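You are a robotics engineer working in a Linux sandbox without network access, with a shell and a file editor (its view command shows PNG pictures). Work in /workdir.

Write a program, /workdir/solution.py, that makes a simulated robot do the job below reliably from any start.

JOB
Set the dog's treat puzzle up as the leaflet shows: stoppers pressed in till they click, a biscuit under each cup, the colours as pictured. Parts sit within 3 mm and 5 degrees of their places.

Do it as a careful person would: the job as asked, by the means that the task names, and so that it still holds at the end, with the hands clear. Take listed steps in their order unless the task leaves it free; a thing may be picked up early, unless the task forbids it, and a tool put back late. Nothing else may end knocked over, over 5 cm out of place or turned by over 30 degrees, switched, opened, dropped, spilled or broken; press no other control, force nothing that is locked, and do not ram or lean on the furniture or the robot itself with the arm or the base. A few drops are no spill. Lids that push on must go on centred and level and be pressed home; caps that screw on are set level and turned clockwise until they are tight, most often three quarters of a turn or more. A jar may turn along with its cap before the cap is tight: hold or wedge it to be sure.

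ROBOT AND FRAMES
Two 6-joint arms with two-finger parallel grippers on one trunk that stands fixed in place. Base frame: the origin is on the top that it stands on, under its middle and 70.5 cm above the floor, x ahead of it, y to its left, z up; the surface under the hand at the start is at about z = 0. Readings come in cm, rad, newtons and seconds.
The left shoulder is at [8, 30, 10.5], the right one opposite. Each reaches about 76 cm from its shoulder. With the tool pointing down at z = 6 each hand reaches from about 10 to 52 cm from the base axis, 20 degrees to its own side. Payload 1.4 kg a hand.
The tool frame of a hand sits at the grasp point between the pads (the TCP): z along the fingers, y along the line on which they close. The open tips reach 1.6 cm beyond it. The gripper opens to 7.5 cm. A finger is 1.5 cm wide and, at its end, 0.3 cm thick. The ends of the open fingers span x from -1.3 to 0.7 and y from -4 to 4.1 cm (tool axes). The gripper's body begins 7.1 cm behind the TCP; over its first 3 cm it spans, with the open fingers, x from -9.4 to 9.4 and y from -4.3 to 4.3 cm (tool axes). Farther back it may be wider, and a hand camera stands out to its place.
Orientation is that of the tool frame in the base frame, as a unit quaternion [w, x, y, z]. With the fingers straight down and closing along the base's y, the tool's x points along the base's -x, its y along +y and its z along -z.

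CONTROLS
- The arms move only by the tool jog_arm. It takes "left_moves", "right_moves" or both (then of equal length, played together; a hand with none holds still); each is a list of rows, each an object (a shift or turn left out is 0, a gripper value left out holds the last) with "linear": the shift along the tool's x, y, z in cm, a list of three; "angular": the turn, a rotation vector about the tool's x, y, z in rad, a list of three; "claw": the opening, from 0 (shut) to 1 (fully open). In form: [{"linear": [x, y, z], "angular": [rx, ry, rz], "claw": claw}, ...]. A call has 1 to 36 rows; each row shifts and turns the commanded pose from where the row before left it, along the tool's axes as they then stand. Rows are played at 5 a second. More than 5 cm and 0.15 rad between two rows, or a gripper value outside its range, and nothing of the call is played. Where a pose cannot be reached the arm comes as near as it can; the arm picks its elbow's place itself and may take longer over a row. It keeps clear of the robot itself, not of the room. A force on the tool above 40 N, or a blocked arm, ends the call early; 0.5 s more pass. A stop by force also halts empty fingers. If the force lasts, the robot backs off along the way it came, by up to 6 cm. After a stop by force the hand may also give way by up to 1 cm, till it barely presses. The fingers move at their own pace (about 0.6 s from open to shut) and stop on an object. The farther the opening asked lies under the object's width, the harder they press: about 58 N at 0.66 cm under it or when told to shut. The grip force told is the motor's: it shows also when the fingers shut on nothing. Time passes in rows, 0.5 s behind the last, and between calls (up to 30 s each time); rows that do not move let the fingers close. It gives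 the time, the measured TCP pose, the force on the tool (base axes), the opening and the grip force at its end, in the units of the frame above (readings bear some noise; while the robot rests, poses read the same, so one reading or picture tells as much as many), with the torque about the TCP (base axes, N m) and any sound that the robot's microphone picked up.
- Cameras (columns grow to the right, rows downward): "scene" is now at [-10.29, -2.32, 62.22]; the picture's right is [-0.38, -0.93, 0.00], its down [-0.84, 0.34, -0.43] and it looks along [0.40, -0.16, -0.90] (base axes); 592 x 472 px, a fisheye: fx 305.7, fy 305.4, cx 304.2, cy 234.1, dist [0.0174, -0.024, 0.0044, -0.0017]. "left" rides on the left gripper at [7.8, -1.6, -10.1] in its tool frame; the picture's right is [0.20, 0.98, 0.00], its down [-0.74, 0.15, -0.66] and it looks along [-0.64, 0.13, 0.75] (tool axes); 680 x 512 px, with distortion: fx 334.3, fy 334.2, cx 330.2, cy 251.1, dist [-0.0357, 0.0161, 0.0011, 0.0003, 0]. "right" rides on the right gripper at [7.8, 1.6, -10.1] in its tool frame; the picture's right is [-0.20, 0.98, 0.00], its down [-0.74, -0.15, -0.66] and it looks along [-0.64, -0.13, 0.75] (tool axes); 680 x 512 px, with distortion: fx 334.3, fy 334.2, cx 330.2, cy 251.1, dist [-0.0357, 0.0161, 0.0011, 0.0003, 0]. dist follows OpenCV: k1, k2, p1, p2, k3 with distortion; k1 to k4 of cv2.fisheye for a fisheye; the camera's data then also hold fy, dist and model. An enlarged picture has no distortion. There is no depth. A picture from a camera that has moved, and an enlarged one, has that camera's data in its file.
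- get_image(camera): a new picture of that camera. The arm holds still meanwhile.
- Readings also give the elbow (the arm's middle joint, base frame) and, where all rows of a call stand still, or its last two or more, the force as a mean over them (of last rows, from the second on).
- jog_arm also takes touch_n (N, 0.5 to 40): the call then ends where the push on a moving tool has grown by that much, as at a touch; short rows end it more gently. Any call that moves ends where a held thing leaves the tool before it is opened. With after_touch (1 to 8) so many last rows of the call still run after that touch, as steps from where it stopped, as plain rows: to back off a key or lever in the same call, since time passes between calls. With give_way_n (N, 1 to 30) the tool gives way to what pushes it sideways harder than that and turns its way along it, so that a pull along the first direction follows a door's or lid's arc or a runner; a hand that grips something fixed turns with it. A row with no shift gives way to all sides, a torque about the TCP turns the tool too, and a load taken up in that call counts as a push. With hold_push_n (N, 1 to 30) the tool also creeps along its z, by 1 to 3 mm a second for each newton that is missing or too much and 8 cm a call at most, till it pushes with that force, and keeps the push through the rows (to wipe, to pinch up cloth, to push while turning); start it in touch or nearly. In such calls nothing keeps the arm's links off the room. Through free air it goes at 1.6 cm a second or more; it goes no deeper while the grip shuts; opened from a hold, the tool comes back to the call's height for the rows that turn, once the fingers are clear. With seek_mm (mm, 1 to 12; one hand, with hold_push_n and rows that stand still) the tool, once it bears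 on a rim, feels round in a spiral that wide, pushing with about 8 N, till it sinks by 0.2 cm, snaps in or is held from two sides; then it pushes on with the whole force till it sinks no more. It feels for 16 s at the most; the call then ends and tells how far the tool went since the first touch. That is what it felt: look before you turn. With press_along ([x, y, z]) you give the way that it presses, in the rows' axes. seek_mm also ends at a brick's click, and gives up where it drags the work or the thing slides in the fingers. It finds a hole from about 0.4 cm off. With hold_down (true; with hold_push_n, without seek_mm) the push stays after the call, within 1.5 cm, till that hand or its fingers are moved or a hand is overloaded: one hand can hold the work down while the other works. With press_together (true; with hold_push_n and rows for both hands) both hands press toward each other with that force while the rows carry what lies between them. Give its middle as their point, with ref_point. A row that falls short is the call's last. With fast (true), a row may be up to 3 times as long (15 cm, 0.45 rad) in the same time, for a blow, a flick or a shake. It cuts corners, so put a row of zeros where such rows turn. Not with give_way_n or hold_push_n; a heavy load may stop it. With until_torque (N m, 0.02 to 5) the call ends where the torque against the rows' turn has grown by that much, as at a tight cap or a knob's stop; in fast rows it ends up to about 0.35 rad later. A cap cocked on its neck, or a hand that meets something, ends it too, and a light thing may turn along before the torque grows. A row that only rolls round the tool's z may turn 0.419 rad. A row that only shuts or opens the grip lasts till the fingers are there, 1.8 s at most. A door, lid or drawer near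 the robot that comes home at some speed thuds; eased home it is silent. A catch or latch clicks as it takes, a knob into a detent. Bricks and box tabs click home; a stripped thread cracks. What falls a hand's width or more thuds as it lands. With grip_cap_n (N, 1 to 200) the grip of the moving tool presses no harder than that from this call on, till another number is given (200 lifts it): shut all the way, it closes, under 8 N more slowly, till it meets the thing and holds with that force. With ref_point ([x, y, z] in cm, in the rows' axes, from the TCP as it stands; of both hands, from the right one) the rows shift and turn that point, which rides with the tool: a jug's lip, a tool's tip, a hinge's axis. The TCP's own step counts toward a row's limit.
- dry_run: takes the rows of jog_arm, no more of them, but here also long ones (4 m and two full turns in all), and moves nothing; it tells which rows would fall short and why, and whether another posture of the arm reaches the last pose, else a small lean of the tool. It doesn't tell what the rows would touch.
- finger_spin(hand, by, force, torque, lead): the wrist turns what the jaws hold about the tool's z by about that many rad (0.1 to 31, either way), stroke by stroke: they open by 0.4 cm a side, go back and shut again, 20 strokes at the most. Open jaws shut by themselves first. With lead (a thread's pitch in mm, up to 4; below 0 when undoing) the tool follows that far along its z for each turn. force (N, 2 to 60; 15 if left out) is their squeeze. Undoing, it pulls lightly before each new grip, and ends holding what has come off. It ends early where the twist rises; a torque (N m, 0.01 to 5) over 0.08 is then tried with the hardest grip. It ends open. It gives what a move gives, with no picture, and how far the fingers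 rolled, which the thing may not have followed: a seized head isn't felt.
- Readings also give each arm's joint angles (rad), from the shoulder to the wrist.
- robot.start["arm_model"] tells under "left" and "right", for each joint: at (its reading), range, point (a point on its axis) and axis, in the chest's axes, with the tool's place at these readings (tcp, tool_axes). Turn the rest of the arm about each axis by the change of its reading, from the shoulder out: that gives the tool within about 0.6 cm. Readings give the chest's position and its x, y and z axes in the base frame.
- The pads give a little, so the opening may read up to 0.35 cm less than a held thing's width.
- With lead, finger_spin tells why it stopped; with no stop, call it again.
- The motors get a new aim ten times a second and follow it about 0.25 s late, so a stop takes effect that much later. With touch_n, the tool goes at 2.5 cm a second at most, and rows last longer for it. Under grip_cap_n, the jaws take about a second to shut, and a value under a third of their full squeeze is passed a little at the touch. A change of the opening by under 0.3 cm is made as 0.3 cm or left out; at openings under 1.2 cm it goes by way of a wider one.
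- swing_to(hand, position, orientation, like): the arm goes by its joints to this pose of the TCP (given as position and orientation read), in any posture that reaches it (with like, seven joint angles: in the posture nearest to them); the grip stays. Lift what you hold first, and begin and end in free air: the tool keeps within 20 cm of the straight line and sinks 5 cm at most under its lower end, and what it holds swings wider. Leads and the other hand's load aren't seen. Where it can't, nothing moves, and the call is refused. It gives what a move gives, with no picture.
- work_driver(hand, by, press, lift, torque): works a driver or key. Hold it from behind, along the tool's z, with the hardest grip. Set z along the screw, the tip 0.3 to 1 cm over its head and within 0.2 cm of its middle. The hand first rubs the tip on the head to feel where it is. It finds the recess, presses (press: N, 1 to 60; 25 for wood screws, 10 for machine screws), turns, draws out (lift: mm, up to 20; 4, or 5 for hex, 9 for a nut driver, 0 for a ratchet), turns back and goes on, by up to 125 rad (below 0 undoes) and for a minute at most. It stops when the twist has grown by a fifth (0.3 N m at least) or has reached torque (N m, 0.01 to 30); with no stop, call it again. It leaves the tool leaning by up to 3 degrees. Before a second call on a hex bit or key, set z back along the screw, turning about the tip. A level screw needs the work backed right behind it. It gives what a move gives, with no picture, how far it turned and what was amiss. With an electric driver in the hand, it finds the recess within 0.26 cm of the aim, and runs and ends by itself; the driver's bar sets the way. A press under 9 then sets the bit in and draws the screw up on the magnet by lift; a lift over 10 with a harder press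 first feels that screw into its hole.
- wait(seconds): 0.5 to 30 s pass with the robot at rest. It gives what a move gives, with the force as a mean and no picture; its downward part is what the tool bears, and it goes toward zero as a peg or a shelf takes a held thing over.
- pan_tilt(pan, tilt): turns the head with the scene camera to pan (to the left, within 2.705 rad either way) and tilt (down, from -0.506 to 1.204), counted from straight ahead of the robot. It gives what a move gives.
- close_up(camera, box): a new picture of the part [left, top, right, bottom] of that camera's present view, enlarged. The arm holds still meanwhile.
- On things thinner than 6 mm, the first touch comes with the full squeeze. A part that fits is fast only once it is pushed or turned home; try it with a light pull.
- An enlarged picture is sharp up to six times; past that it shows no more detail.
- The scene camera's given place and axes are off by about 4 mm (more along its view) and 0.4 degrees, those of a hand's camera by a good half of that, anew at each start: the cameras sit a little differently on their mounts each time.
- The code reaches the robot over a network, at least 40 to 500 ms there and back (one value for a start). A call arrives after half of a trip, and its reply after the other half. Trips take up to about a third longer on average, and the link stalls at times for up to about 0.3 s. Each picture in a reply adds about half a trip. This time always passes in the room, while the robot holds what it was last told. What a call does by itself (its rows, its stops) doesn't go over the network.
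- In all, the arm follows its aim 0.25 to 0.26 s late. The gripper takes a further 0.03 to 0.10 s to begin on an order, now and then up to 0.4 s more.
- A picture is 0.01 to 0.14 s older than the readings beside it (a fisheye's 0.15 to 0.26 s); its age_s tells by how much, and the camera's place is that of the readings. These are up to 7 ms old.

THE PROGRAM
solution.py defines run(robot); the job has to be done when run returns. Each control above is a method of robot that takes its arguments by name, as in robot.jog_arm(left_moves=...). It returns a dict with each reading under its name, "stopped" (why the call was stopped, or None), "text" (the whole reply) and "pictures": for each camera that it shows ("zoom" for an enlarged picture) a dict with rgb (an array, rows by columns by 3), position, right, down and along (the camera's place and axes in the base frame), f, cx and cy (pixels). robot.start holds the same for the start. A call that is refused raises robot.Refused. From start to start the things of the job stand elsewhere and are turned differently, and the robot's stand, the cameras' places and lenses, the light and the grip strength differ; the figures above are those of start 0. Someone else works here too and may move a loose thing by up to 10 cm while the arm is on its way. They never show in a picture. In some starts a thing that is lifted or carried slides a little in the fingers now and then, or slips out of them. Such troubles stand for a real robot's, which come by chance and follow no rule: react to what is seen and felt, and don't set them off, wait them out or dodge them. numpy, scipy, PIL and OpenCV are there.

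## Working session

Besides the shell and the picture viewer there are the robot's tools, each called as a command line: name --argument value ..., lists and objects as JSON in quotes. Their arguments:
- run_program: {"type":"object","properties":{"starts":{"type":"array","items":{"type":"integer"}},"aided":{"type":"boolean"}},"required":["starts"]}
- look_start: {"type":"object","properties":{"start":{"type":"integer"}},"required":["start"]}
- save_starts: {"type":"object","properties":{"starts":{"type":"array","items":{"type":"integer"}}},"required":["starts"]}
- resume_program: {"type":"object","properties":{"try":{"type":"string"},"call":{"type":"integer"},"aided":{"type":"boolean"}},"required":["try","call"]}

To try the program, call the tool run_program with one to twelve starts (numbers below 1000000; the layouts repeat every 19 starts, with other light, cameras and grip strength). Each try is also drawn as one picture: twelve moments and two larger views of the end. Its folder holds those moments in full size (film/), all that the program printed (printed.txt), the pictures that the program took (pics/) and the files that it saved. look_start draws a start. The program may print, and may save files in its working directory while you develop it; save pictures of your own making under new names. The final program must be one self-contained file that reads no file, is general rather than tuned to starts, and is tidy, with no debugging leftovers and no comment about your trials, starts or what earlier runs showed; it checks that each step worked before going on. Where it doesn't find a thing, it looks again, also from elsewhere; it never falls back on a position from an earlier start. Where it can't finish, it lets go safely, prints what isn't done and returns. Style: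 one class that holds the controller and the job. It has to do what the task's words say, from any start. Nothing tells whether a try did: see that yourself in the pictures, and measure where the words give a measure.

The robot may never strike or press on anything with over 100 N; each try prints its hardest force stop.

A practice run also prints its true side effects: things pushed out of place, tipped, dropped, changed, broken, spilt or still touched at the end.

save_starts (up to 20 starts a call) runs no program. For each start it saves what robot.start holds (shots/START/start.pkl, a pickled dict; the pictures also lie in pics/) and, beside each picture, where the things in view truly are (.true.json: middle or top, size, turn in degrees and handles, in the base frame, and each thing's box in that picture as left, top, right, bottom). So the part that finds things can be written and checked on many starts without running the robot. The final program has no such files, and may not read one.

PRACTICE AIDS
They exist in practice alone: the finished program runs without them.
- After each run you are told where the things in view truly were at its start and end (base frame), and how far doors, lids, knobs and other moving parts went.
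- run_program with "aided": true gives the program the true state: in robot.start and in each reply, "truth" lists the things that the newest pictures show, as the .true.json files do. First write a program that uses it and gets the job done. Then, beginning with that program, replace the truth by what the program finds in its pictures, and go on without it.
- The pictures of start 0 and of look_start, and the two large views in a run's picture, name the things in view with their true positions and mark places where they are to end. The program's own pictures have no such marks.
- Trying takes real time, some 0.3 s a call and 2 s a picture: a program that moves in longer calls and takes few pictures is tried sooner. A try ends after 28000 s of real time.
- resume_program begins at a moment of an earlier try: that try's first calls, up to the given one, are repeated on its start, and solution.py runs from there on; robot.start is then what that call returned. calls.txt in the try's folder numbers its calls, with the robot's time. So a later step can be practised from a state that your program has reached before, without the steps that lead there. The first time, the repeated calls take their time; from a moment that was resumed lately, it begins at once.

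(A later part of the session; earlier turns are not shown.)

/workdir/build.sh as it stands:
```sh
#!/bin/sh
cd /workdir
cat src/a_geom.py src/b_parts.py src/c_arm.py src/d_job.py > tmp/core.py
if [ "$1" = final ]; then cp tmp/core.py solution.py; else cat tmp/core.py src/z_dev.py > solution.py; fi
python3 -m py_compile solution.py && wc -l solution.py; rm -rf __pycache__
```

resume_program --try "068_start3" --call 175

```text
start 3: the program ran to its end; ended at 749 s after 54 calls; force stops 0; side effects: none; picture: runs/069_start3/film.png
truly, at the start (base frame, cm): puzzle board middle [30.3, -8.6, 1.2], turned -89.0 degrees; puzzle upright middle [36.9, -32.7, 7.6], turned -90.0 degrees; puzzle upright middle [36.9, -40.2, 7.6], turned -90.0 degrees; puzzle upright middle [36.9, -47.7, 7.6], turned -90.0 degrees; treat bottle middle [26.9, -34.0, 4.7], turned -90.0 degrees; treat bottle middle [26.9, -46.4, 4.7], turned -90.0 degrees; dog biscuit middle [24.7, 35.0, 1.3], turned -93.0 degrees; hiding cup middle [35.7, 25.5, 3.3], turned -93.0 degrees; dog biscuit middle [24.4, 28.8, 1.3], turned -93.0 degrees; hiding cup middle [35.3, 17.2, 3.3], turned -93.0 degrees; dog biscuit middle [24.1, 22.6, 1.3], turned -93.0 degrees; hiding cup middle [36.1, 33.8, 3.3], turned -93.0 degrees; bottle stopper middle [22.0, 15.1, 1.4], turned -93.0 degrees; bottle stopper middle [29.1, 12.3, 1.4], turned -93.0 degrees; upright tray middle [31.7, -40.2, 1.0], turned -90.0 degrees; treat tray middle [29.6, 23.3, 0.6], turned -93.0 degrees
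truly, at the end (base frame, cm): puzzle board middle [30.3, -8.6, 1.2], turned -89.0 degrees; puzzle upright middle [35.2, -0.3, 8.0], turned -89.0 degrees; puzzle upright middle [35.3, -8.5, 8.0], turned -89.0 degrees; puzzle upright middle [35.4, -16.9, 8.0], turned -89.0 degrees; treat bottle middle [35.3, -12.6, 10.8], turned -89.0 degrees; treat bottle middle [35.2, -4.4, 10.8], turned 91.0 degrees; dog biscuit middle [24.7, 35.0, 1.3], turned -93.0 degrees; hiding cup middle [35.7, 25.5, 3.3], turned -93.0 degrees; dog biscuit middle [24.4, 28.8, 1.3], turned -93.0 degrees; hiding cup middle [35.3, 17.2, 3.3], turned -93.0 degrees; dog biscuit middle [24.1, 22.6, 1.3], turned -93.0 degrees; hiding cup middle [36.1, 33.8, 3.3], turned -93.0 degrees; bottle stopper middle [22.0, 15.1, 1.4], turned -93.0 degrees; bottle stopper middle [29.1, 12.3, 1.4], turned -93.0 degrees; upright tray middle [31.7, -40.2, 1.0], turned -90.0 degrees; treat puzzle leaflet middle [54.0, 18.0, 13.3], turned -90.0 degrees
truly, parts that move: coffee mill crank turns from 0 (shut) to 360 (open) degrees: 0 at the start, 0 to 0 on the way, 0 at the end; coffee mill drawer slides from 0 (shut) to 75 (open) mm: 0 at the start, 0 to 0 on the way, 0 at the end
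ld()
    ~~~~~~~~~~^^
  File "solution.py", line 1765, in build
    self.advance()
    ~~~~~~~~~~~~^^
  File "solution.py", line 1899, in advance
    raise KeyError("stop here")
KeyError: 'stop here'

calls 229 real 436 s, cpu 248 s
```

```bash
cd /workdir && ./build.sh final && sed -n 1,300p src/a_geom.py
```

```text
1786 solution.py
"""Sets up the dog's treat puzzle in the leaflet's order: uprights, bottles, stoppers, biscuits, cups.

Lengths are in cm and poses are 4x4 matrices. Every part has a solid model. Its pose is measured by
fitting the model's edges to a picture; a held part and its seat are measured in the same picture,
so the errors of the arm and of the camera's mount drop out of the last correction.
"""
from collections import Counter
from contextlib import suppress
from functools import lru_cache
from itertools import islice, permutations, product
from types import SimpleNamespace

import cv2
import numpy as np
from scipy.optimize import least_squares
from scipy.spatial import ConvexHull
from scipy.spatial.transform import Rotation

X, Y, Z = np.eye(3)
DEG = np.pi / 180


# ---------------------------------------------------------------- poses

def pose(rotation=None, position=(0, 0, 0)):
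    T = np.eye(4)
    if rotation is not None:
        T[:3, :3] = rotation
    T[:3, 3] = position
    return T


def from_axes(axes, position):
    u, _, vt = np.linalg.svd(np.transpose(axes))
    return pose(u @ vt, position)


def shift(x=0.0, y=0.0, z=0.0):
    return pose(None, (x, y, z))


def turn(vector):
    """The pose that turns about the origin by a rotation vector."""
    return pose(cv2.Rodrigues(np.asarray(vector, float))[0])


def turn_about(point, vector):
    return shift(*point) @ turn(vector) @ shift(*-np.asarray(point))


def inverse(T):
    return pose(T[:3, :3].T, -T[:3, :3].T @ T[:3, 3])


def carry(T, points):
    return np.asarray(points, float) @ T[:3, :3].T + T[:3, 3]


def rotvec(T):
    return Rotation.from_matrix(T[:3, :3]).as_rotvec()


def unit(v):
    v = np.asarray(v, float)
    return v / np.maximum(np.linalg.norm(v, axis=-1, keepdims=True), 1e-9)


def heading(T):
    """Direction of a pose's x axis seen from above, in degrees."""
    return np.degrees(np.arctan2(T[1, 0], T[0, 0]))


def tilt(T):
    """Angle between a pose's z axis and the vertical, in degrees."""
    return np.degrees(np.arccos(np.clip(T[2, 2], -1, 1)))


def wrap(degrees, period=360):
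    return (degrees + period / 2) % period - period / 2


def level(position, yaw=0.0):
    return shift(*position) @ turn(Z * yaw * DEG)


def tool_pose(position, yaw, lean):
    """Fingers down, leaning by `lean` degrees towards the heading `yaw` and closing across it."""
    return level(position, yaw) @ turn(Y * (180 - lean) * DEG)


def between(A, B, share):
    start, end = A[:3, 3], B[:3, 3]
    rotation = A[:3, :3] @ turn(rotvec(inverse(A) @ B) * share)[:3, :3]
    return pose(rotation, start + (end - start) * share)


def difference(A, B):
    """Shift and turn (base axes) that lead from pose A to pose B."""
    return np.r_[B[:3, 3] - A[:3, 3], rotvec(B @ inverse(A))]


def distance(A, B):
    return np.linalg.norm(B[:3, 3] - A[:3, 3])


def angle(A, B):
    return np.degrees(np.linalg.norm(rotvec(B @ inverse(A))))


# ---------------------------------------------------------------- solid models
# An edge sample is a row: point, tangent, and the normals of the two faces that meet there.

def line_samples(a, b, normal_a, normal_b, step=0.2, most=200):
    a, b = np.asarray(a, float), np.asarray(b, float)
    count = int(np.clip(round(np.linalg.norm(b - a) / step), 1, most))
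    points = a + np.outer((np.arange(count) + 0.5) / count, b - a)
    return np.hstack([points, np.tile(np.r_[unit(b - a), normal_a, normal_b], (count, 1))])


def circle(count):
    angles = np.arange(count) * 2 * np.pi / count
    return np.c_[np.cos(angles), np.sin(angles), np.zeros(count)]


def ring_samples(centre, radius, slope_a, slope_b, count=48):
    """A level circle; a slope is the (radial, upward) normal of an adjoining face."""
    radial = circle(count)
    normals = [radial * out + Z * up for out, up in (slope_a, slope_b)]
    return np.hstack([np.asarray(centre) + radius * radial, np.cross(Z, radial)] + normals)


def rim(centre, radius):
    """The edge of a round hole in a level face."""
    return ring_samples(centre, radius, (0, 1), (-0.2, -1), max(24, int(24 * radius)))


def moved_samples(T, samples):
    rows = samples.reshape(-1, 4, 3) @ T[:3, :3].T
    rows[:, 0] += T[:3, 3]
    return rows.reshape(-1, 12)


def core_of(corners, count=40):
    """Points spread through the inside of a convex solid."""
    mixes = np.random.default_rng(0).dirichlet(np.full(len(corners), 1.5 / len(corners)), count)
    return 0.8 * mixes @ corners + 0.2 * corners.mean(0)


def hull(points, **spacing):
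    """A convex solid with flat faces."""
    points = np.asarray(points, float)
    mesh = ConvexHull(points)
    edges = []
    for i, neighbours in enumerate(mesh.neighbors):
        for j in neighbours[neighbours > i]:
            normal_a, normal_b = mesh.equations[i, :3], mesh.equations[j, :3]
            if normal_a @ normal_b < 0.995:
                a, b = np.intersect1d(mesh.simplices[i], mesh.simplices[j])
                edges.append(line_samples(points[a], points[b], normal_a, normal_b, **spacing))
    planes = np.unique(mesh.equations.round(5), axis=0)
    return SimpleNamespace(planes=planes, edges=np.vstack(edges), corners=points, core=core_of(points),
                           profile=None, slopes=None, frame=np.eye(4))


def stack(*layers, **spacing):
    """The hull of level rectangles, each given as (z, x from, x to, y from, y to)."""
    return hull([(x, y, z) for z, x0, x1, y0, y1 in layers for x in (x0, x1) for y in (y0, y1)], **spacing)


def lathe(*profile):
    """A convex solid of revolution about the z axis, from (radius, height) pairs."""
    profile = np.asarray(profile, float)
    slopes = [(0, -1)] + [unit([dz, -dr]) for dr, dz in np.diff(profile, axis=0)] + [(0, 1)]
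    rings = [ring_samples(Z * z, r, slopes[i], slopes[i + 1], max(16, int(24 * r)))
             for i, (r, z) in enumerate(profile)]
    corners = np.vstack([r * circle(16) + Z * z for r, z in profile])
    planes = np.unique(ConvexHull(corners).equations.round(5), axis=0)
    return SimpleNamespace(planes=planes, edges=np.vstack(rings), corners=corners, core=core_of(corners),
                           profile=profile, slopes=slopes[1:-1], frame=np.eye(4))


def moved(T, solid):
    return SimpleNamespace(planes=solid.planes @ inverse(T), edges=moved_samples(T, solid.edges),
                           corners=carry(T, solid.corners), core=carry(T, solid.core),
                           profile=solid.profile, slopes=solid.slopes, frame=T @ solid.frame)


def lathe_outline(solid, eye):
    """The lines along which a solid of revolution curves away from the eye."""
    eye = carry(inverse(solid.frame), eye)
    away, direction = np.hypot(eye[0], eye[1]), np.arctan2(eye[1], eye[0])
    lines = [np.zeros((0, 12))]
    for (r0, z0), (r1, z1), (out, up) in zip(solid.profile, solid.profile[1:], solid.slopes):
        cosine = (r0 - up * (eye[2] - z0) / out) / max(away, 1e-6)
        for side in (-1, 1) if abs(cosine) < 1 else ():
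            radial = carry(turn(Z * (direction + side * np.arccos(cosine))), X)
            a, b, normal = radial * r0 + Z * z0, radial * r1 + Z * z1, radial * out + Z * up
            towards = 0.1 * unit(eye - a)
            lines.append(line_samples(a, b, normal + towards, normal - towards))
    return moved_samples(solid.frame, np.vstack(lines))


def shape(solids, colours=(), rims=(), blur=0.03, **facts):
    """A thing made of convex solids, with the rims of its holes; `blur` is how unsure its outline is."""
    points = np.vstack([solid.edges[::3, :3] for solid in solids] + [solid.corners for solid in solids])
    middle = (points.min(0) + points.max(0)) / 2
    return SimpleNamespace(solids=solids, colours=colours, rims=np.vstack([np.zeros((0, 12)), *rims]), blur=blur,
                           points=points, middle=middle, radius=np.linalg.norm(points - middle, axis=1).max(), **facts)


def lowest(body, T):
    return (body.points @ T[2, :3]).min() + T[2, 3]


def clearance(bodies, obstacles, enough=3.0):
    """The least distance between two lists of (shape, pose); negative where they overlap."""
    least = enough
    for a, place_a in bodies:
        for b, place_b in obstacles:
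            a_in_b = inverse(place_b) @ place_a
            for inner, outer, T in (a, b, a_in_b), (b, a, inverse(a_in_b)):
                points = carry(T, inner.points)
                points = points[np.linalg.norm(points - outer.middle, axis=1) < outer.radius + least]
                if len(points) == 0:
                    break
                least = min(least, *(-depth_in(solid, points).max() for solid in outer.solids))
    return least


def hidden_by(solid, points, eye, margin):
    """Which points have the solid, grown by the margin, between them and the eye."""
    start = points @ solid.planes[:, :3].T + solid.planes[:, 3] - margin
    rate = (eye - points) @ solid.planes[:, :3].T
    at = -start / np.where(np.abs(rate) < 1e-9, 1e-9, rate)
    enter = np.where(rate <= -1e-9, at, 0).max(axis=1, initial=0)
    leave = np.where(rate > -1e-9, at, 1).min(axis=1, initial=1)
    return enter < leave


def depth_in(solid, points):
    """How far points lie inside a solid; outside it, minus a lower bound of their distance."""
    return -(points @ solid.planes[:, :3].T + solid.planes[:, 3]).max(axis=-1)


def hidden_by_others(points, eye, others):
    hidden, rays = np.zeros(len(points), bool), unit(points - eye)
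    for other, place in others:
        back = inverse(place)
        near = np.linalg.norm(np.cross(rays, carry(place, other.middle) - eye), axis=1) < other.radius + other.blur
        for solid in other.solids if near.any() else ():
            hidden[near] |= hidden_by(solid, carry(back, points[near]), carry(back, eye), other.blur)
    return hidden


def visible_edges(part, T, eye):
    """The part's edge samples that the eye sees, which lie on its outline, and their solids' numbers."""
    local_eye = carry(inverse(T), eye)
    groups = []
    for solid in part.solids:
        samples = solid.edges
        if solid.profile is not None:
            samples = np.vstack([samples, lathe_outline(solid, local_eye)])
        for other in part.solids:
            if other is not solid:
                samples = samples[depth_in(other, samples[:, :3]) < -0.015]
        groups.append(samples)
    groups[0] = np.vstack([groups[0], part.rims])
    samples = np.vstack(groups)
    owner = np.repeat(np.arange(len(groups)), [len(group) for group in groups])
    sight = local_eye - samples[:, :3]
    front_a, front_b = (samples[:, 6:9] * sight).sum(1) > 0, (samples[:, 9:] * sight).sum(1) > 0
    seen, outline = front_a | front_b, front_a ^ front_b
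    for solid in part.solids:
        seen[seen] = ~hidden_by(solid, samples[seen, :3], local_eye, -0.02)
    return samples[seen], outline[seen], owner[seen]


# ---------------------------------------------------------------- pictures

def make_view(picture):
    """A picture with its camera; `T` is the camera's pose."""
    rgb = np.ascontiguousarray(picture["rgb"][..., :3], np.float32)
    return SimpleNamespace(
        smooth=cv2.GaussianBlur(rgb, (0, 0), 0.7), hiders=[],
        T=from_axes([picture["right"], picture["down"], picture["along"]], picture["position"]),
        size=np.array(rgb.shape[1::-1]), f=np.array([picture["f"], picture.get("fy", picture["f"])]),
        centre=np.array([picture["cx"], picture["cy"]]), fisheye=picture.get("model") == "fisheye",
        dist=np.asarray(picture.get("dist", np.zeros(5)), float))


def project(view, points):
    """Pixels of points in the base frame; points behind the camera land far outside the picture."""
    local = carry(inverse(view.T), points)
    depth = np.maximum(local[..., 2], 1e-3)
    x, y, k = local[..., 0] / depth, local[..., 1] / depth, view.dist
    r2 = x * x + y * y
    if view.fisheye:
        radius = np.sqrt(r2) + 1e-9
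        theta = np.arctan(radius)
        gain = theta / radius * np.polyval([k[3], k[2], k[1], k[0], 1], theta * theta)
```

```bash
cd /workdir && sed -n 300,573p src/a_geom.py
```

```text
        gain = theta / radius * np.polyval([k[3], k[2], k[1], k[0], 1], theta * theta)
        x, y = x * gain, y * gain
    else:
        r2 = np.minimum(r2, 2.5)
        gain = 1 + r2 * (k[0] + r2 * (k[1] + r2 * k[4]))
        skew = 2 * np.clip(k[2] * y + k[3] * x, -0.1, 0.1)
        x, y = x * (gain + skew) + k[3] * r2, y * (gain + skew) + k[2] * r2
    return np.stack([x, y], -1) * view.f + view.centre


def in_picture(view, pixels, margin=3):
    return ((pixels > margin) & (pixels < view.size - 1 - margin)).all(-1)


def sample(image, pixels):
    """The image's values at pixels, given as an array of any shape that ends in 2."""
    flat = np.clip(pixels.reshape(-1, 2), -10, 5000).astype(np.float32)
    count = len(flat)
    flat = np.vstack([flat, np.zeros((256 - count % 256, 2), np.float32)]).reshape(-1, 256, 2)
    values = cv2.remap(image, flat, None, cv2.INTER_LINEAR, borderMode=cv2.BORDER_REPLICATE)
    return values.reshape(-1, *image.shape[2:])[:count].reshape(pixels.shape[:-1] + image.shape[2:])


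def chroma(rgb):
    """Colour without brightness: a point in the plane whose angle is the hue; grey lies at 0."""
    rgb = np.asarray(rgb, float)
    return rgb @ np.array([[1, 0], [-0.5, 0.866], [-0.5, -0.866]]) / (rgb.sum(-1, keepdims=True) + 20)


def likeness(colours, reference, slack=1.0):
    """1 where colours have the reference's chroma, falling quickly with hue and slowly with saturation."""
    size = np.linalg.norm(reference, axis=-1)
    along = unit(reference + 1e-6)
    offset = chroma(colours) - reference
    saturation = (offset * along).sum(-1) / (0.05 + 0.4 * size)
    hue = (offset * along[..., ::-1] * [1, -1]).sum(-1) / (0.035 + 0.03 * size)
    return np.exp(-0.5 * (saturation ** 2 + hue ** 2) / slack ** 2)


def resemblance(colours, rgb):
    """How like a colour the colours are, allowing for light, shade and overexposed channels."""
    rgb, full = np.asarray(rgb, float), colours > 235
    gain = (colours * ~full).sum(-1, keepdims=True) / np.maximum((rgb * ~full).sum(-1, keepdims=True), 1)
    colours = np.where(full, np.maximum(colours, gain * rgb), colours)
    brightness = np.log((colours.sum(-1) + 20) / rgb.sum(-1))
    return likeness(colours, chroma(rgb)) * np.exp(-0.5 * (brightness / 0.55) ** 2)


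def in_sight(view, points, others):
    hidden = hidden_by_others(points, view.T[:3, 3], [*others, *view.hiders])
    return in_picture(view, project(view, points)) & ~hidden


def seen_colours(view, points, others=()):
    """The picture's colours at those of the points that it shows."""
    return sample(view.smooth, project(view, points[in_sight(view, points, others)]))


def edge_candidates(view, part, T, others, reach):
    """For each visible edge sample, the likeliest colour steps across it within `reach` cm."""
    samples, outline, owner = visible_edges(part, T, view.T[:3, 3])
    keep = in_sight(view, carry(T, samples[:, :3]), others)
    if (keep & outline).sum() < 3:
        return None
    sight = keep[outline].mean()
    samples, outline, owner = samples[keep], outline[keep], owner[keep]
    placed = moved_samples(T, samples)
    points = placed[:, :3]
    pixels = project(view, points)
    along = unit(project(view, points + 0.01 * placed[:, 3:6]) - pixels)
    across = along[:, ::-1] * [1, -1]
    outward = project(view, points + 0.01 * (placed[:, 6:9] + placed[:, 9:])) - pixels
    across *= np.where((outward * across).sum(1) < 0, -1, 1)[:, None]
    scale = view.f[0] / np.median(np.linalg.norm(points - view.T[:3, 3], axis=1))
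    span = max(2.5, reach * scale)
    step = max(0.5, span / 30)
    offsets = np.arange(-np.ceil(span / step) - 2, np.ceil(span / step) + 3) * step
    line = pixels[:, None] + offsets[:, None] * across[:, None]
    profile = sum(sample(view.smooth, line + side * along[:, None]) for side in (-2, 0, 2)) / 3
    slope = np.linalg.norm(profile[:, 2:] - profile[:, :-2], axis=2)
    peaks = np.where((slope[:, 1:-1] > slope[:, :-2]) & (slope[:, 1:-1] >= slope[:, 2:]), slope[:, 1:-1], 0)
    best = np.argsort(-peaks, axis=1)[:, :5]
    before, top, after = (np.take_along_axis(slope, best + i, 1) for i in range(3))
    refinement = np.clip(0.5 * (before - after) / np.minimum(before - 2 * top + after, -1e-6), -1, 1)
    offset = offsets[best + 2] + refinement * step
    strength = np.maximum(np.take_along_axis(peaks, best, 1) - 2, 0)
    weight = strength / (strength + 6)
    inner, outer = (sample(view.smooth, pixels[:, None] + (offset + side)[..., None] * across[:, None])
                    for side in (-2, 2))
    for number, solid in enumerate(part.solids):
        rows = outline & (owner == number)
        colours = seen_colours(view, carry(T, solid.core), others) if rows.any() else ()
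        if len(colours) > 3:
            own = np.median(chroma(colours), axis=0)
            weight[rows] *= (0.2 + 0.8 * likeness(inner[rows], own, 1.5)) * (1 - 0.4 * likeness(outer[rows], own))
    weight[~outline] *= 0.3
    return SimpleNamespace(view=view, points=samples[:, :3], outline=outline, pixels=pixels, across=across,
                           offset=offset, weight=weight, span=span, scale=scale, sight=sight)


def edge_slopes(found, T, pivot):
    """By how many pixels each sample moves across its edge for 1 cm along each of the pivot's axes."""
    points = carry(T, found.points)
    pixels = project(found.view, points)
    return np.stack([((project(found.view, points + 1e-3 * axis) - pixels) * found.across).sum(1) * 1e3
                     for axis in (T @ pivot)[:3, :3].T], 1)


def likely_shifts(found, T, pivot, spread, reach, count):
    """The shifts within reach, well apart, at which the most edge samples meet a candidate."""
    ranges = [np.linspace(-1, 1, 11) * min(reach, 3 * s) if s > reach / 12 else [0.0] for s in spread[:3]]
    shifts = np.stack(np.meshgrid(*ranges), -1).reshape(-1, 3)
    some = slice(None, None, 1 + len(found.points) // 250)
    gaps = found.offset[some, None] - (edge_slopes(found, T, pivot)[some] @ shifts.T)[..., None]
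    near = np.maximum(1 - np.abs(gaps) / max(1.5, found.span / 4), 0)
    votes = (near * found.weight[some, None]).max(2).mean(0) - 0.01 * ((shifts / spread[:3]) ** 2).sum(1)
    for _ in range(count):
        best = shifts[np.argmax(votes)]
        yield best
        votes[np.linalg.norm(shifts - best, axis=1) < 0.45 * reach] -= 1


def edge_residuals(found, T, tolerance):
    """Each sample's distance in pixels to its likeliest candidate, with that match's weight."""
    travelled = ((project(found.view, carry(T, found.points)) - found.pixels) * found.across).sum(1)
    gaps = found.offset - travelled[:, None]
    weights = found.weight / (1 + (gaps / tolerance) ** 2) ** 2
    best = weights.argmax(1)[:, None]
    return np.take_along_axis(gaps, best, 1)[:, 0], np.take_along_axis(weights, best, 1)[:, 0]


def fit(view, part, guess, spread, reach, others=(), starts=None, pivot=None, tries=1):
    """Fits a part's pose to the edges in a picture, looking up to `reach` cm from the guess or `starts`.

    `spread` is how far the pose may be from the guess: three shifts (cm) and three turns (degrees)
    in the frame `pivot`, by default the part's own axes at its middle. The result's `score` ranks it
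    among others, and `sight` tells how much of the outline was in sight.
    """
    spread = np.asarray(spread, float)
    prior = 1 / np.r_[spread[:3], spread[3:] * DEG] ** 2
    pivot = shift(*part.middle) if pivot is None else pivot
    back = inverse(pivot)

    def departure(T):
        offset = inverse(guess @ pivot) @ T @ pivot
        return np.r_[offset[:3, 3], rotvec(offset)]

    def refine(T, stages):
        while stages[-1] > 0.1:
            stages.append(stages[-1] * 0.55)
        for stage in stages + stages[-1:]:
            found = edge_candidates(view, part, T, others, stage)
            if found is None:
                return unseen
            for narrowing in (0.6, 0.45, 0.35, 0.25):
                gaps, weights = edge_residuals(found, T, max(found.span * narrowing, 0.7))
                weights = weights / (0.3 + (0.02 * found.scale) ** 2)
                slopes = edge_slopes(found, T, pivot)
                jacobian = np.hstack([slopes, np.cross(carry(back, found.points), slopes)])
                step = np.linalg.solve(np.diag(prior) + jacobian.T @ (jacobian * weights[:, None]),
                                       jacobian.T @ (gaps * weights) - prior * departure(T))
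                T = T @ pivot @ shift(*step[:3]) @ turn(step[3:]) @ back
        T = from_axes(T[:3, :3].T, T[:3, 3])
        support = edge_residuals(found, T, 1.0)[1].sum() / max(found.outline.sum(), 12)
        return SimpleNamespace(T=T, sight=found.sight, score=support - 0.002 * prior @ departure(T) ** 2)

    unseen = SimpleNamespace(T=guess, sight=0.0, score=-np.inf)
    results = [unseen]
    for start in starts or [guess]:
        first = edge_candidates(view, part, start, others, reach)
        for offset in likely_shifts(first, start, pivot, spread, reach, tries) if first else ():
            results.append(refine(start @ pivot @ shift(*offset) @ back, [reach * (0.6 if tries == 1 else 0.35)]))
    return best_of(results)


def best_of(fits):
    return max(fits, key=lambda result: result.score)


def colour_match(view, part, T, others=()):
    """How well the picture has each of the part's colours where it should be, from 0 to 1."""
    matches = []
    for colour in set(part.colours):
        core = np.vstack([solid.core for solid, own in zip(part.solids, part.colours) if own == colour])
        colours = seen_colours(view, carry(T, core), others)
        if len(colours) > 5:
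            matches.append(np.percentile(resemblance(colours, colour), 70))
    return min(matches, default=0.0)


def along_edges(view, pixels, across, things):
    """Which edge pixels lie on an edge of one of the things that runs the same way."""
    eye, shared = view.T[:3, 3], np.zeros(len(pixels), bool)
    for thing, T in things:
        samples = moved_samples(T, visible_edges(thing, T, eye)[0])
        middles = project(view, samples[:, :3])
        near = ((middles > pixels.min(0) - 15) & (middles < pixels.max(0) + 15)).all(1)
        samples, middles = samples[near], middles[near]
        along = unit(project(view, samples[:, :3] + 0.01 * samples[:, 3:6]) - middles)
        scale = view.f[0] / np.linalg.norm(samples[:, :3] - eye, axis=1)
        gaps = pixels[:, None] - middles
        close = np.linalg.norm(gaps, axis=2) < 2 + 0.4 * scale
        close &= np.abs((gaps * across[:, None]).sum(2)) < 1 + 0.2 * scale
        shared |= (close & (np.abs(across @ along.T) < 0.5)).any(1)
    return shared


def clarity(view, part, T, others=(), doubt=0.0):
    """The share of a part's outline at which the picture has an edge, however faint, that runs the same way.

    What is hidden or lies on the edges of other things cannot be checked; `doubt` of it counts as missing.
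    """
    found = edge_candidates(view, part, T, others, 0.1)
    if found is None:
        return 0.0
    pixels, across = found.pixels[found.outline], found.across[found.outline, None]
    along = across[..., ::-1] * [1, -1]

    def change(at, step, aside):
        pairs = [sample(view.smooth, at + step + k * aside) - sample(view.smooth, at - step + k * aside)
                 for k in (-1, 0, 1)]
        return np.linalg.norm(np.mean(pairs, axis=0), axis=-1)

    near = pixels[:, None] + np.linspace(-1, 1, 5)[:, None] * (1 + 0.03 * found.scale) * across
    steps, ripples = change(near, across, 2 * along), change(near, 2 * along, across) / 2
    edges = np.take_along_axis(steps ** 2 / (steps ** 2 + 3 * ripples ** 2 + 25), steps.argmax(1)[:, None], 1)
    edges = edges[~along_edges(view, pixels, across[:, 0], others), 0]
    edges = np.r_[edges, [0.5] * (12 - len(edges))]
    return edges.sum() / (len(edges) + doubt * max(0, len(pixels) / found.sight - len(edges)))


def search(view, part, attitudes, places, count, variants=1):
    """The likeliest poses of a part in a picture: one of the attitudes, shifted to one of the places.

    Of the `count` poses, no more than `variants` lie at one place.
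    """
    palette = list(dict.fromkeys(part.colours))
    alike = np.dstack([resemblance(view.smooth, colour) for colour in palette]).astype(np.float32)
    likely = cv2.blur(alike[..., 0], (15, 15))

    def rate(spots, samples, colours):
        """For each spot, how well the outline's samples part the colours inside from others outside."""
        across = unit(np.cross(samples[:, 3:6], samples[:, :3] + spots.mean(0) - eye))
        across *= part.grain * np.sign((across * (samples[:, 6:9] + samples[:, 9:])).sum(1))[:, None]
        inner, outer = (project(view, spots[:, None] + samples[:, :3] + side * across) for side in (-1, 1))
        own = np.s_[:, np.arange(len(colours)), colours]
        step = np.linalg.norm(sample(view.smooth, inner) - sample(view.smooth, outer), axis=-1)
        edge = step / (step + 25) * sample(alike, inner)[own] * (1 - 0.5 * sample(alike, outer)[own])
        return (edge * in_picture(view, outer)).sum(1) / max(len(colours), 1)

    eye, hits = view.T[:3, 3], []
    tiles = np.unique(places // 15, axis=0, return_inverse=True)[1].ravel()
    for attitude in attitudes:
        pixels = project(view, places + carry(attitude, part.middle))
        possible = in_picture(view, pixels) & (sample(likely, pixels) > 0.2)
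        for tile in np.unique(tiles[possible]):
            spots = places[possible & (tiles == tile)]
            samples, outline, owner = visible_edges(part, attitude, eye - spots.mean(0))
            for most in 14, 60:
                some = np.flatnonzero(outline)[::1 + outline.sum() // most]
                colours = np.array([palette.index(part.colours[i]) for i in owner[some]], int)
                scores = rate(spots, moved_samples(attitude, samples[some]), colours)
                best = np.argsort(-scores)[:100]
                spots, scores = spots[best], scores[best]
            hits += [(score, spot, attitude) for score, spot in zip(scores[:40], spots) if score > 0.1]
    chosen, middle = [], shift(*part.middle)
    for _, place, attitude in sorted(hits, key=lambda hit: -hit[0])[:2000]:
        T = shift(*place) @ attitude
        near = [other for other in chosen if distance(T @ middle, other @ middle) < 2]
        if len(near) < variants and all(angle(T, other) > 15 for other in near):
            chosen.append(T)
        if len(chosen) == count:
            break
    return chosen
```

```bash
cd /workdir && sed -n 1,37p src/c_arm.py; sed -n 86,211p src/c_arm.py; awk 'length>120' solution.py | wc -l; python3 -m pyflakes solution.py 2>&1 | head
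```

```text
# ---------------------------------------------------------------- the arms
# Joint angles `q` are the true ones: the readings plus the `offsets` that calibration finds.
# It also finds `base`, the shift from the arm's own frame to the one that the head's camera sees.

OPENING = 2.0  # how much wider than a part the fingers come down on it
STIFFNESS = np.array([7800, 7800, 7800, 1000, 1000, 900])  # N cm per rad


def cheapest(options):
    return sorted(options, key=lambda option: option.cost)


@lru_cache(64)
def gripper(gap, side):
    """A hand in its tool frame: fingers, their carriage, body and wrist; given its side, also its camera's arm."""
    solids = []
    for finger in (-1, 1):
        tip, knee, root = [(z, x, 0.58, finger * gap / 2, finger * (gap / 2 + thickness))
                           for z, x, thickness in ((1.51, -0.62, 0.28), (-0.85, -2.47, 0.65), (-5.5, -6.87, 2.6))]
        solids += [stack(tip, knee, step=0.1), stack(knee, root)]
    half = max(4.5, gap / 2 + 3)
    blocks = [(-5.5, -9, -9.6, 0.65, -half, half), (-9, -15, -7.3, -1.5, -2.9, 2.9), (-15, -22, -9, 1, -4, 4)]
    if side:
        blocks.append((-9.3, -12.7, -1.5, 10.3, -1.7 * side - 1.5, -1.7 * side + 1.5))
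    solids += [stack((z0, *outline), (z1, *outline), step=0.5) for z0, z1, *outline in blocks]
    return shape(solids, blur=0.25)


def headroom(hand, tool, floor):
    """How far the fingers have to be raised to clear a floor, and the height of the hand's body over it."""
    heights = [(solid.corners @ tool[2, :3]).min() + tool[2, 3] - floor for solid in hand.solids]
    lift = max(0, 0.25 - min(heights[:4]))
    return lift, min(heights[4:]) + lift


                          limits=np.array(model["range"])[moving].T, offsets=np.zeros(6), base=np.zeros(3), q=at,
                          home=chest @ from_axes(model["tool_axes"], model["tcp"]), held=None, parked=False)
    arm.read_mount = arm.mount = inverse(read_tool(start, name)) @ make_view(start["pictures"][name]).T
    return arm


def read_tool(reply, name):
    rotation = Rotation.from_quat(np.roll(reply[name + "_orientation"], -1))
    return pose(rotation.as_matrix(), reply[name + "_position"])


def forward(arm, q):
    """The tool's pose at these joint angles, and its Jacobian."""
    T, axes, points = np.eye(4), np.zeros((6, 3)), np.zeros((6, 3))
    for i, change in enumerate(q - arm.at):
        axes[i], points[i] = T[:3, :3] @ arm.axes[i], carry(T, arm.points[i])
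        rotation = cv2.Rodrigues(arm.axes[i] * change)[0]
        T = T @ pose(rotation, arm.points[i] - rotation @ arm.points[i])
    T = T @ arm.home
    return T, np.hstack([np.cross(axes, T[:3, 3] - points), axes]).T


def joints_at(arm, read, joints):
    """The true joint angles for a read tool pose, which is more exact than the read `joints`."""
    for _ in range(2):
        now, jacobian = forward(arm, joints)
        joints = joints + np.linalg.lstsq(jacobian, difference(now, read), rcond=1e-4)[0]
    return joints + arm.offsets


def tool_at(arm, q=None):
    return shift(*arm.base) @ forward(arm, arm.q if q is None else q)[0]


def fit_errors(arm, sightings):
    """The joints' offsets and the base's shift that explain pairs of joint readings and true tool poses."""
    def misfit(errors):
        tools = [shift(*errors[6:]) @ forward(arm, joints + errors[:6] * DEG)[0] for joints, _ in sightings]
        gaps = [difference(tool, true) / np.repeat([0.12, 0.3 * DEG], 3) for tool, (_, true) in zip(tools, sightings)]
        return np.r_[np.ravel(gaps), errors / (1.5, 1.5, 2, 3, 3, 3, 2, 2, 2)]

    errors = least_squares(misfit, np.zeros(9)).x
    return errors[:6] * DEG, errors[6:]


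def yielding(arm, q, point):
    """How far the soft joints have to be aimed past q for each newton that a point is to push straight down."""
    tool, jacobian = forward(arm, q)
    lever = point - arm.base - tool[:3, 3]
    return jacobian.T @ np.r_[-Z, np.cross(lever, -Z)] / STIFFNESS


def bearing(arm, point):
    """The direction from the arm's base to a point, in degrees."""
    return np.degrees(np.arctan2(point[1] - arm.points[0, 1], point[0] - arm.points[0, 0]))


def solve(arm, T, q=None, margin=0.03):
    """Joint angles for a tool pose; at a joint's limit the orientation gives way, not the position."""
    if q is None:
        swing = (bearing(arm, T[:3, 3]) - bearing(arm, arm.home[:3, 3])) * DEG * arm.axes[0, 2]
        q = np.r_[arm.at[0] + swing, arm.at[1:]]
    low, high = arm.limits + arm.offsets + [[margin], [-margin]]
    weights = np.array([1, 1, 1, 5, 5, 5])
    for _ in range(30):
        now, jacobian = forward(arm, q)
        error, jacobian = difference(shift(*arm.base) @ now, T) * weights, jacobian * weights[:, None]
        for _ in range(2):
            step = np.linalg.solve(jacobian.T @ jacobian + 0.05 * np.eye(6), jacobian.T @ error)
            jacobian = jacobian * ~((q <= low) & (step < 0) | (q >= high) & (step > 0))
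        q = np.clip(q + step / max(1, np.abs(step).max() / 0.5), low, high)
        if np.abs(step).max() < 2e-5:
            break
    return q


def reaches(arm, T, q):
    tool = tool_at(arm, q)
    return distance(tool, T) < 0.1 and angle(tool, T) < 0.5


def steps_between(A, B, length, degrees):
    count = int(np.ceil(max(distance(A, B) / length, angle(A, B) / degrees, 1e-6)))
    return [between(A, B, (i + 1) / count) for i in range(count)]


def glide(arm, q, T, pace=2.0, margin=0.03):
    """The joint path that takes the tool from q straight to T."""
    path = [q]
    for waypoint in steps_between(tool_at(arm, q), T, pace, 4.5):
        path.append(solve(arm, waypoint, path[-1], margin))
    return path


def sweep(start, end):
    """The joint path that eases from one set of angles to another."""
    count = 2 + int(np.abs(end - start).max() / 0.06)
    return [start + (end - start) * share for share in 0.5 - 0.5 * np.cos(np.linspace(0, np.pi, count))]


def skirt(arm, start, end):
    """The joint path on which the tool keeps to the robot's side of what stands between two poses."""
    A, B = tool_at(arm, start), tool_at(arm, end)
    corner = between(A, B, 0.4)
    corner[0, 3] = min(A[0, 3], B[0, 3]) - 1
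    path = glide(arm, start, corner, margin=0.11)
    return path + glide(arm, path[-1], B, margin=0.11)[1:]


def rows_along(arm, path):
    """Rows for jog_arm that follow a joint path."""
    poses = [tool_at(arm, path[0] - arm.offsets)]
    for q in path[1:]:
        poses += steps_between(poses[-1], tool_at(arm, q - arm.offsets), 4.5, 8)
    steps = [inverse(a) @ b for a, b in zip(poses, poses[1:])]
    return [{"linear": step[:3, 3].tolist(), "angular": rotvec(step).tolist()} for step in steps]


def post(x, y, radius, height):
    return shape([lathe((radius, 0), (radius, height))]), shift(x, y)


ROBOT = [post(6, 30, 5.5, 25), post(6, -30, 5.5, 25), post(3, 0, 4.5, 50)]
PROBE = shape([lathe((0.5, 0), (5, 5), (5, 12))])  # the room that a hand needs over a part
BOUNDS = [(shape([stack((0, *outline), (25, *outline), step=2)]), np.eye(4))  # beyond them stand things of no concern
          for outline in ((49, 60, -70, 60), (18, 60, -70, -59), (42, 60, -60, -48))]
0
python3.13: No module named pyflakes
```

run_program --starts '[101,202,303,404,505,606]'

```text
start 101: the program ran to its end; ended at 799 s after 385 calls; force stops 0; side effects: none; picture: runs/070_start101/film.png
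truly, at the start (base frame, cm): puzzle board middle [28.8, -9.2, 1.2], turned -88.0 degrees; puzzle upright middle [36.9, -32.7, 7.6], turned -90.0 degrees; puzzle upright middle [36.9, -40.2, 7.6], turned -90.0 degrees; puzzle upright middle [36.9, -47.7, 7.6], turned -90.0 degrees; treat bottle middle [26.9, -34.0, 4.7], turned -90.0 degrees; treat bottle middle [26.9, -46.4, 4.7], turned -90.0 degrees; dog biscuit middle [23.3, 36.5, 1.3], turned -86.0 degrees; hiding cup middle [35.4, 28.2, 3.3], turned -86.0 degrees; dog biscuit middle [23.7, 30.3, 1.3], turned -86.0 degrees; hiding cup middle [35.9, 19.9, 3.3], turned -86.0 degrees; dog biscuit middle [24.1, 24.1, 1.3], turned -86.0 degrees; hiding cup middle [34.9, 36.5, 3.3], turned -86.0 degrees; bottle stopper middle [22.9, 16.4, 1.4], turned -86.0 degrees; bottle stopper middle [30.3, 14.4, 1.4], turned -86.0 degrees; treat tray middle [29.6, 25.3, 0.6], turned -86.0 degrees; treat puzzle leaflet middle [54.0, 20.0, 13.3], turned -90.0 degrees
truly, at the end (base frame, cm): puzzle board middle [28.8, -9.2, 1.2], turned -88.0 degrees; puzzle upright middle [33.4, -0.6, 8.0], turned -88.0 degrees; puzzle upright middle [33.8, -9.0, 8.0], turned -87.0 degrees; puzzle upright middle [34.2, -17.3, 8.0], turned -87.0 degrees; treat bottle middle [33.6, -4.7, 10.8], turned 92.0 degrees; treat bottle middle [34.0, -13.1, 10.8], turned 93.0 degrees; hiding cup middle [23.4, -1.0, 4.7], turned -162.0 degrees; hiding cup middle [23.9, -9.4, 4.7], turned -144.0 degrees; hiding cup middle [24.1, -17.7, 4.7], turned -178.0 degrees; bottle stopper middle [34.0, -13.1, 15.3], turned -34.0 degrees; bottle stopper middle [33.6, -4.7, 15.3], turned -88.0 degrees; coffee mill crank middle [29.0, -78.7, 19.8], turned to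 0.0 degrees (shut 0.0, open 360.0); coffee mill drawer middle [26.8, -72.0, 3.2], slid to 0.0 (shut 0.0, open 7.5); coffee mill middle [29.0, -72.0, 8.3], turned -90.0 degrees; mug middle [24.4, -88.1, 4.6], turned 150.0 degrees
truly, parts that move: coffee mill crank turns from 0 (shut) to 360 (open) degrees: 0 at the start, 0 to 0 on the way, 0 at the end; coffee mill drawer slides from 0 (shut) to 75 (open) mm: 0 at the start, 0 to 0 on the way, 0 at the end
The puzzle is set up.

start 202: the program ran to its end; ended at 915 s after 416 calls; force stops 0; side effects: none; picture: runs/070_start202/film.png
truly, at the start (base frame, cm): puzzle board middle [31.2, -7.9, 1.2], turned -91.0 degrees; puzzle upright middle [35.3, -34.7, 7.6], turned -87.0 degrees; puzzle upright middle [35.7, -42.2, 7.6], turned -87.0 degrees; puzzle upright middle [36.1, -49.7, 7.6], turned -87.0 degrees; treat bottle middle [25.4, -36.5, 4.7], turned -87.0 degrees; treat bottle middle [26.1, -48.9, 4.7], turned -87.0 degrees; dog biscuit middle [24.6, 35.2, 1.3], turned -92.0 degrees; hiding cup middle [35.8, 25.8, 3.3], turned -92.0 degrees; dog biscuit middle [24.4, 29.0, 1.3], turned -92.0 degrees; hiding cup middle [35.5, 17.5, 3.3], turned -92.0 degrees; dog biscuit middle [24.2, 22.8, 1.3], turned -92.0 degrees; hiding cup middle [36.1, 34.1, 3.3], turned -92.0 degrees; bottle stopper middle [22.3, 15.2, 1.4], turned -92.0 degrees; bottle stopper middle [29.4, 12.5, 1.4], turned -92.0 degrees; treat tray middle [29.7, 23.5, 0.6], turned -92.0 degrees; treat puzzle leaflet middle [54.0, 18.0, 13.3], turned -90.0 degrees
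truly, at the end (base frame, cm): puzzle board middle [31.2, -7.9, 1.2], turned -91.0 degrees; puzzle upright middle [36.4, 0.3, 8.0], turned -91.0 degrees; puzzle upright middle [36.2, -7.9, 8.0], turned -91.0 degrees; puzzle upright middle [36.0, -16.3, 8.0], turned -91.0 degrees; treat bottle middle [36.3, -3.9, 10.8], turned 89.0 degrees; treat bottle middle [36.1, -12.2, 10.8], turned 89.0 degrees; hiding cup middle [26.4, 0.5, 4.7], turned -152.0 degrees; hiding cup middle [26.2, -7.9, 4.7], turned -160.0 degrees; hiding cup middle [26.0, -16.0, 4.7], turned -175.0 degrees; bottle stopper middle [36.2, -12.2, 15.3], turned -158.0 degrees; bottle stopper middle [36.3, -3.9, 15.3], turned -87.0 degrees; coffee mill crank middle [29.0, -78.7, 19.8], turned to 0.0 degrees (shut 0.0, open 360.0); coffee mill drawer middle [26.8, -72.0, 3.2], slid to 0.0 (shut 0.0, open 7.5); coffee mill middle [29.0, -72.0, 8.3], turned -90.0 degrees; mug middle [24.4, -88.1, 4.6], turned 150.0 degrees
truly, parts that move: coffee mill crank turns from 0 (shut) to 360 (open) degrees: 0 at the start, 0 to 0 on the way, 0 at the end; coffee mill drawer slides from 0 (shut) to 75 (open) mm: 0 at the start, 0 to 0 on the way, 0 at the end
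The puzzle is set up.

start 303: the program ran to its end; ended at 841 s after 382 calls; force stops 0; side effects: none; picture: runs/070_start303/film.png
truly, at the start (base frame, cm): puzzle board middle [29.9, -7.8, 1.2], turned -85.0 degrees; puzzle upright middle [35.9, -33.0, 7.6], turned -91.0 degrees; puzzle upright middle [35.8, -40.5, 7.6], turned -91.0 degrees; puzzle upright middle [35.6, -48.0, 7.6], turned -91.0 degrees; treat bottle middle [25.9, -34.0, 4.7], turned -91.0 degrees; dog biscuit middle [23.6, 35.2, 1.3], turned -85.0 degrees; hiding cup middle [35.8, 27.1, 3.3], turned -85.0 degrees; dog biscuit middle [24.1, 29.0, 1.3], turned -85.0 degrees; hiding cup middle [36.5, 18.9, 3.3], turned -85.0 degrees; dog biscuit middle [24.6, 22.8, 1.3], turned -85.0 degrees; hiding cup middle [35.2, 35.4, 3.3], turned -85.0 degrees; bottle stopper middle [23.6, 15.1, 1.4], turned -85.0 degrees; bottle stopper middle [30.9, 13.2, 1.4], turned -85.0 degrees; treat tray middle [30.1, 24.2, 0.6], turned -85.0 degrees; upright tray middle [30.6, -40.4, 1.0], turned -91.0 degrees; treat puzzle leaflet middle [54.0, 18.0, 13.3], turned -90.0 degrees
truly, at the end (base frame, cm): puzzle board middle [29.9, -7.8, 1.2], turned -85.0 degrees; puzzle upright middle [34.1, 0.9, 8.0], turned -84.0 degrees; puzzle upright middle [34.9, -7.3, 8.0], turned -84.0 degrees; puzzle upright middle [35.7, -15.6, 8.0], turned -84.0 degrees; treat bottle middle [34.6, -3.3, 10.8], turned 96.0 degrees; treat bottle middle [35.3, -11.5, 10.8], turned 96.0 degrees; hiding cup middle [24.1, -0.1, 4.7], turned -157.0 degrees; hiding cup middle [24.9, -8.2, 4.7], turned -139.0 degrees; hiding cup middle [25.7, -16.6, 4.7], turned -161.0 degrees; bottle stopper middle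 [35.3, -11.5, 15.3], turned -76.0 degrees; bottle stopper middle [34.6, -3.3, 15.3], turned -72.0 degrees; coffee mill crank middle [29.0, -78.7, 19.8], turned to 0.0 degrees (shut 0.0, open 360.0); coffee mill drawer middle [26.8, -72.0, 3.2], slid to 0.0 (shut 0.0, open 7.5); coffee mill middle [29.0, -72.0, 8.3], turned -90.0 degrees; mug middle [24.4, -88.1, 4.6], turned 150.0 degrees
truly, parts that move: coffee mill crank turns from 0 (shut) to 360 (open) degrees: 0 at the start, 0 to 0 on the way, 0 at the end; coffee mill drawer slides from 0 (shut) to 75 (open) mm: 0 at the start, 0 to 0 on the way, 0 at the end
The puzzle is set up.

start 404: the program ran to its end; ended at 1030 s after 413 calls; force stops 0; side effects: none; picture: runs/070_start404/film.png
truly, at the start (base frame, cm): puzzle board middle [30.8, -10.2, 1.2], turned -92.0 degrees; puzzle upright middle [36.0, -34.5, 7.6], turned -88.0 degrees; puzzle upright middle [36.2, -42.0, 7.6], turned -88.0 degrees; puzzle upright middle [36.4, -49.5, 7.6], turned -88.0 degrees; treat bottle middle [26.0, -36.0, 4.7], turned -88.0 degrees; treat bottle middle [26.4, -48.5, 4.7], turned -88.0 degrees; dog biscuit middle [22.5, 36.6, 1.3], turned -83.0 degrees; hiding cup middle [35.0, 29.0, 3.3], turned -83.0 degrees; dog biscuit middle [23.2, 30.5, 1.3], turned -83.0 degrees; hiding cup middle [35.9, 20.7, 3.3], turned -83.0 degrees; dog biscuit middle [23.9, 24.3, 1.3], turned -83.0 degrees; hiding cup middle [34.0, 37.2, 3.3], turned -83.0 degrees; bottle stopper middle [23.1, 16.5, 1.4], turned -83.0 degrees; bottle stopper middle [30.5, 14.9, 1.4], turned -83.0 degrees; treat tray middle [29.3, 25.8, 0.6], turned -83.0 degrees; treat puzzle leaflet middle [54.0, 18.0, 13.3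], turned -90.0 degrees
truly, at the end (base frame, cm): puzzle board middle [30.8, -10.2, 1.2], turned -92.0 degrees; puzzle upright middle [36.2, -2.1, 8.0], turned -92.0 degrees; puzzle upright middle [35.9, -10.4, 8.0], turned -92.0 degrees; puzzle upright middle [35.6, -18.7, 8.0], turned -91.0 degrees; treat bottle middle [36.1, -6.3, 10.8], turned 88.0 degrees; treat bottle middle [35.8, -14.6, 10.8], turned 88.0 degrees; hiding cup middle [26.2, -1.7, 4.7], turned -174.0 degrees; hiding cup middle [25.8, -10.0, 4.7], turned -164.0 degrees; hiding cup middle [25.7, -18.4, 4.7], turned -174.0 degrees; bottle stopper middle [35.8, -14.6, 15.3], turned -32.0 degrees; bottle stopper middle [36.1, -6.3, 15.3], turned -91.0 degrees; coffee mill crank middle [29.0, -78.7, 19.8], turned to 0.0 degrees (shut 0.0, open 360.0); coffee mill drawer middle [26.8, -72.0, 3.2], slid to 0.0 (shut 0.0, open 7.5); coffee mill middle [29.0, -72.0, 8.3], turned -90.0 degrees; mug middle [24.4, -88.1, 4.6], turned 150.0 degrees
truly, parts that move: coffee mill crank turns from 0 (shut) to 360 (open) degrees: 0 at the start, 0 to 0 on the way, 0 at the end; coffee mill drawer slides from 0 (shut) to 75 (open) mm: 0 at the start, 0 to 0 on the way, 0 at the end
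Setback: the upright has moved
The puzzle is set up.

start 505: the program ran to its end; ended at 813 s after 370 calls; force stops 0; side effects: none; picture: runs/070_start505/film.png
truly, at the start (base frame, cm): puzzle board middle [29.4, -10.2, 1.2], turned -86.0 degrees; puzzle upright middle [36.0, -33.1, 7.6], turned -91.0 degrees; puzzle upright middle [35.8, -40.6, 7.6], turned -91.0 degrees; puzzle upright middle [35.7, -48.1, 7.6], turned -91.0 degrees; treat bottle middle [25.9, -34.2, 4.7], turned -91.0 degrees; dog biscuit middle [25.6, 36.1, 1.3], turned -93.0 degrees; hiding cup middle [36.7, 26.6, 3.3], turned -93.0 degrees; dog biscuit middle [25.3, 30.0, 1.3], turned -93.0 degrees; hiding cup middle [36.2, 18.3, 3.3], turned -93.0 degrees; dog biscuit middle [25.0, 23.8, 1.3], turned -93.0 degrees; hiding cup middle [37.1, 34.9, 3.3], turned -93.0 degrees; bottle stopper middle [22.9, 16.3, 1.4], turned -93.0 degrees; bottle stopper middle [30.0, 13.4, 1.4], turned -93.0 degrees; treat tray middle [30.5, 24.4, 0.6], turned -93.0 degrees; upright tray middle [30.6, -40.5, 1.0], turned -91.0 degrees; treat puzzle leaflet middle [54.0, 18.0, 13.3], turned -90.0 degrees
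truly, at the end (base frame, cm): puzzle board middle [29.4, -10.2, 1.2], turned -86.0 degrees; puzzle upright middle [33.8, -1.5, 8.0], turned -86.0 degrees; puzzle upright middle [34.4, -9.8, 8.0], turned -86.0 degrees; puzzle upright middle [35.0, -18.1, 8.0], turned -86.0 degrees; treat bottle middle [34.1, -5.7, 10.8], turned 94.0 degrees; treat bottle middle [34.8, -13.9, 10.8], turned 94.0 degrees; hiding cup middle [23.8, -2.4, 4.7], turned -168.0 degrees; hiding cup middle [24.4, -10.5, 4.7], turned -135.0 degrees; hiding cup middle [25.0, -18.9, 4.7], turned -174.0 degrees; bottle stopper middle [34.2, -5.7, 15.3], turned -171.0 degrees; bottle stopper middle [34.7, -14.0, 15.3], turned -156.0 degrees; coffee mill crank middle [29.0, -78.7, 19.8], turned to 0.0 degrees (shut 0.0, open 360.0); coffee mill drawer middle [26.8, -72.0, 3.2], slid to 0.0 (shut 0.0, open 7.5); coffee mill middle [29.0, -72.0, 8.3], turned -90.0 degrees; mug middle [24.4, -88.1, 4.6], turned 150.0 degrees
truly, parts that move: coffee mill crank turns from 0 (shut) to 360 (open) degrees: 0 at the start, 0 to 0 on the way, 0 at the end; coffee mill drawer slides from 0 (shut) to 75 (open) mm: 0 at the start, 0 to 0 on the way, 0 at the end
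The puzzle is set up.

start 606: the program ran to its end; ended at 860 s after 379 calls; force stops 0; side effects: none; picture: runs/070_start606/film.png
truly, at the start (base frame, cm): puzzle board middle [22.7, -3.2, 1.2], turned -98.0 degrees; puzzle upright middle [31.9, -27.7, 7.6], turned -90.0 degrees; puzzle upright middle [31.9, -35.2, 7.6], turned -90.0 degrees; puzzle upright middle [31.9, -42.7, 7.6], turned -90.0 degrees; treat bottle middle [21.9, -29.0, 4.7], turned -90.0 degrees; hiding cup middle [31.0, 30.4, 3.3], turned -93.0 degrees; dog biscuit middle [19.7, 33.8, 1.3], turned -93.0 degrees; hiding cup middle [30.5, 22.1, 3.3], turned -93.0 degrees; dog biscuit middle [19.3, 27.7, 1.3], turned -93.0 degrees; hiding cup middle [31.5, 38.7, 3.3], turned -93.0 degrees; bottle stopper middle [17.2, 20.2, 1.4], turned -93.0 degrees; bottle stopper middle [24.2, 17.2, 1.4], turned -93.0 degrees; treat puzzle leaflet middle [49.0, 23.0, 13.3], turned -90.0 degrees; upright tray middle [26.7, -35.2, 1.0], turned -90.0 degrees; treat tray middle [24.9, 28.2, 0.6], turned -93.0 degrees; coffee pad middle [35.0, -57.5, 1.8], turned 0.0 degrees
truly, at the end (base frame, cm): puzzle board middle [22.7, -3.2, 1.2], turned -98.0 degrees; puzzle upright middle [28.9, 4.3, 8.0], turned -98.0 degrees; puzzle upright middle [27.7, -3.9, 8.0], turned -98.0 degrees; puzzle upright middle [26.5, -12.1, 8.0], turned -98.0 degrees; treat bottle middle [28.3, 0.2, 10.8], turned -99.0 degrees; treat bottle middle [27.1, -8.1, 10.8], turned 82.0 degrees; hiding cup middle [18.9, 5.7, 4.7], turned 179.0 degrees; hiding cup middle [17.7, -2.5, 4.7], turned -164.0 degrees; hiding cup middle [16.6, -10.8, 4.7], turned 135.0 degrees; bottle stopper middle [27.1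, -8.1, 15.3], turned 143.0 degrees; bottle stopper middle [28.3, 0.2, 15.3], turned -93.0 degrees; coffee mill crank middle [24.0, -73.7, 19.8], turned to 0.0 degrees (shut 0.0, open 360.0); coffee mill drawer middle [21.8, -67.0, 3.2], slid to 0.0 (shut 0.0, open 7.5); coffee mill middle [24.0, -67.0, 8.3], turned -90.0 degrees; cup of coffee beans middle [31.0, -78.0, 3.5], turned 0.0 degrees
truly, parts that move: coffee mill crank turns from 0 (shut) to 360 (open) degrees: 0 at the start, 0 to 0 on the way, 0 at the end; coffee mill drawer slides from 0 (shut) to 75 (open) mm: 0 at the start, 0 to 0 on the way, 0 at the end
The puzzle is set up.
```

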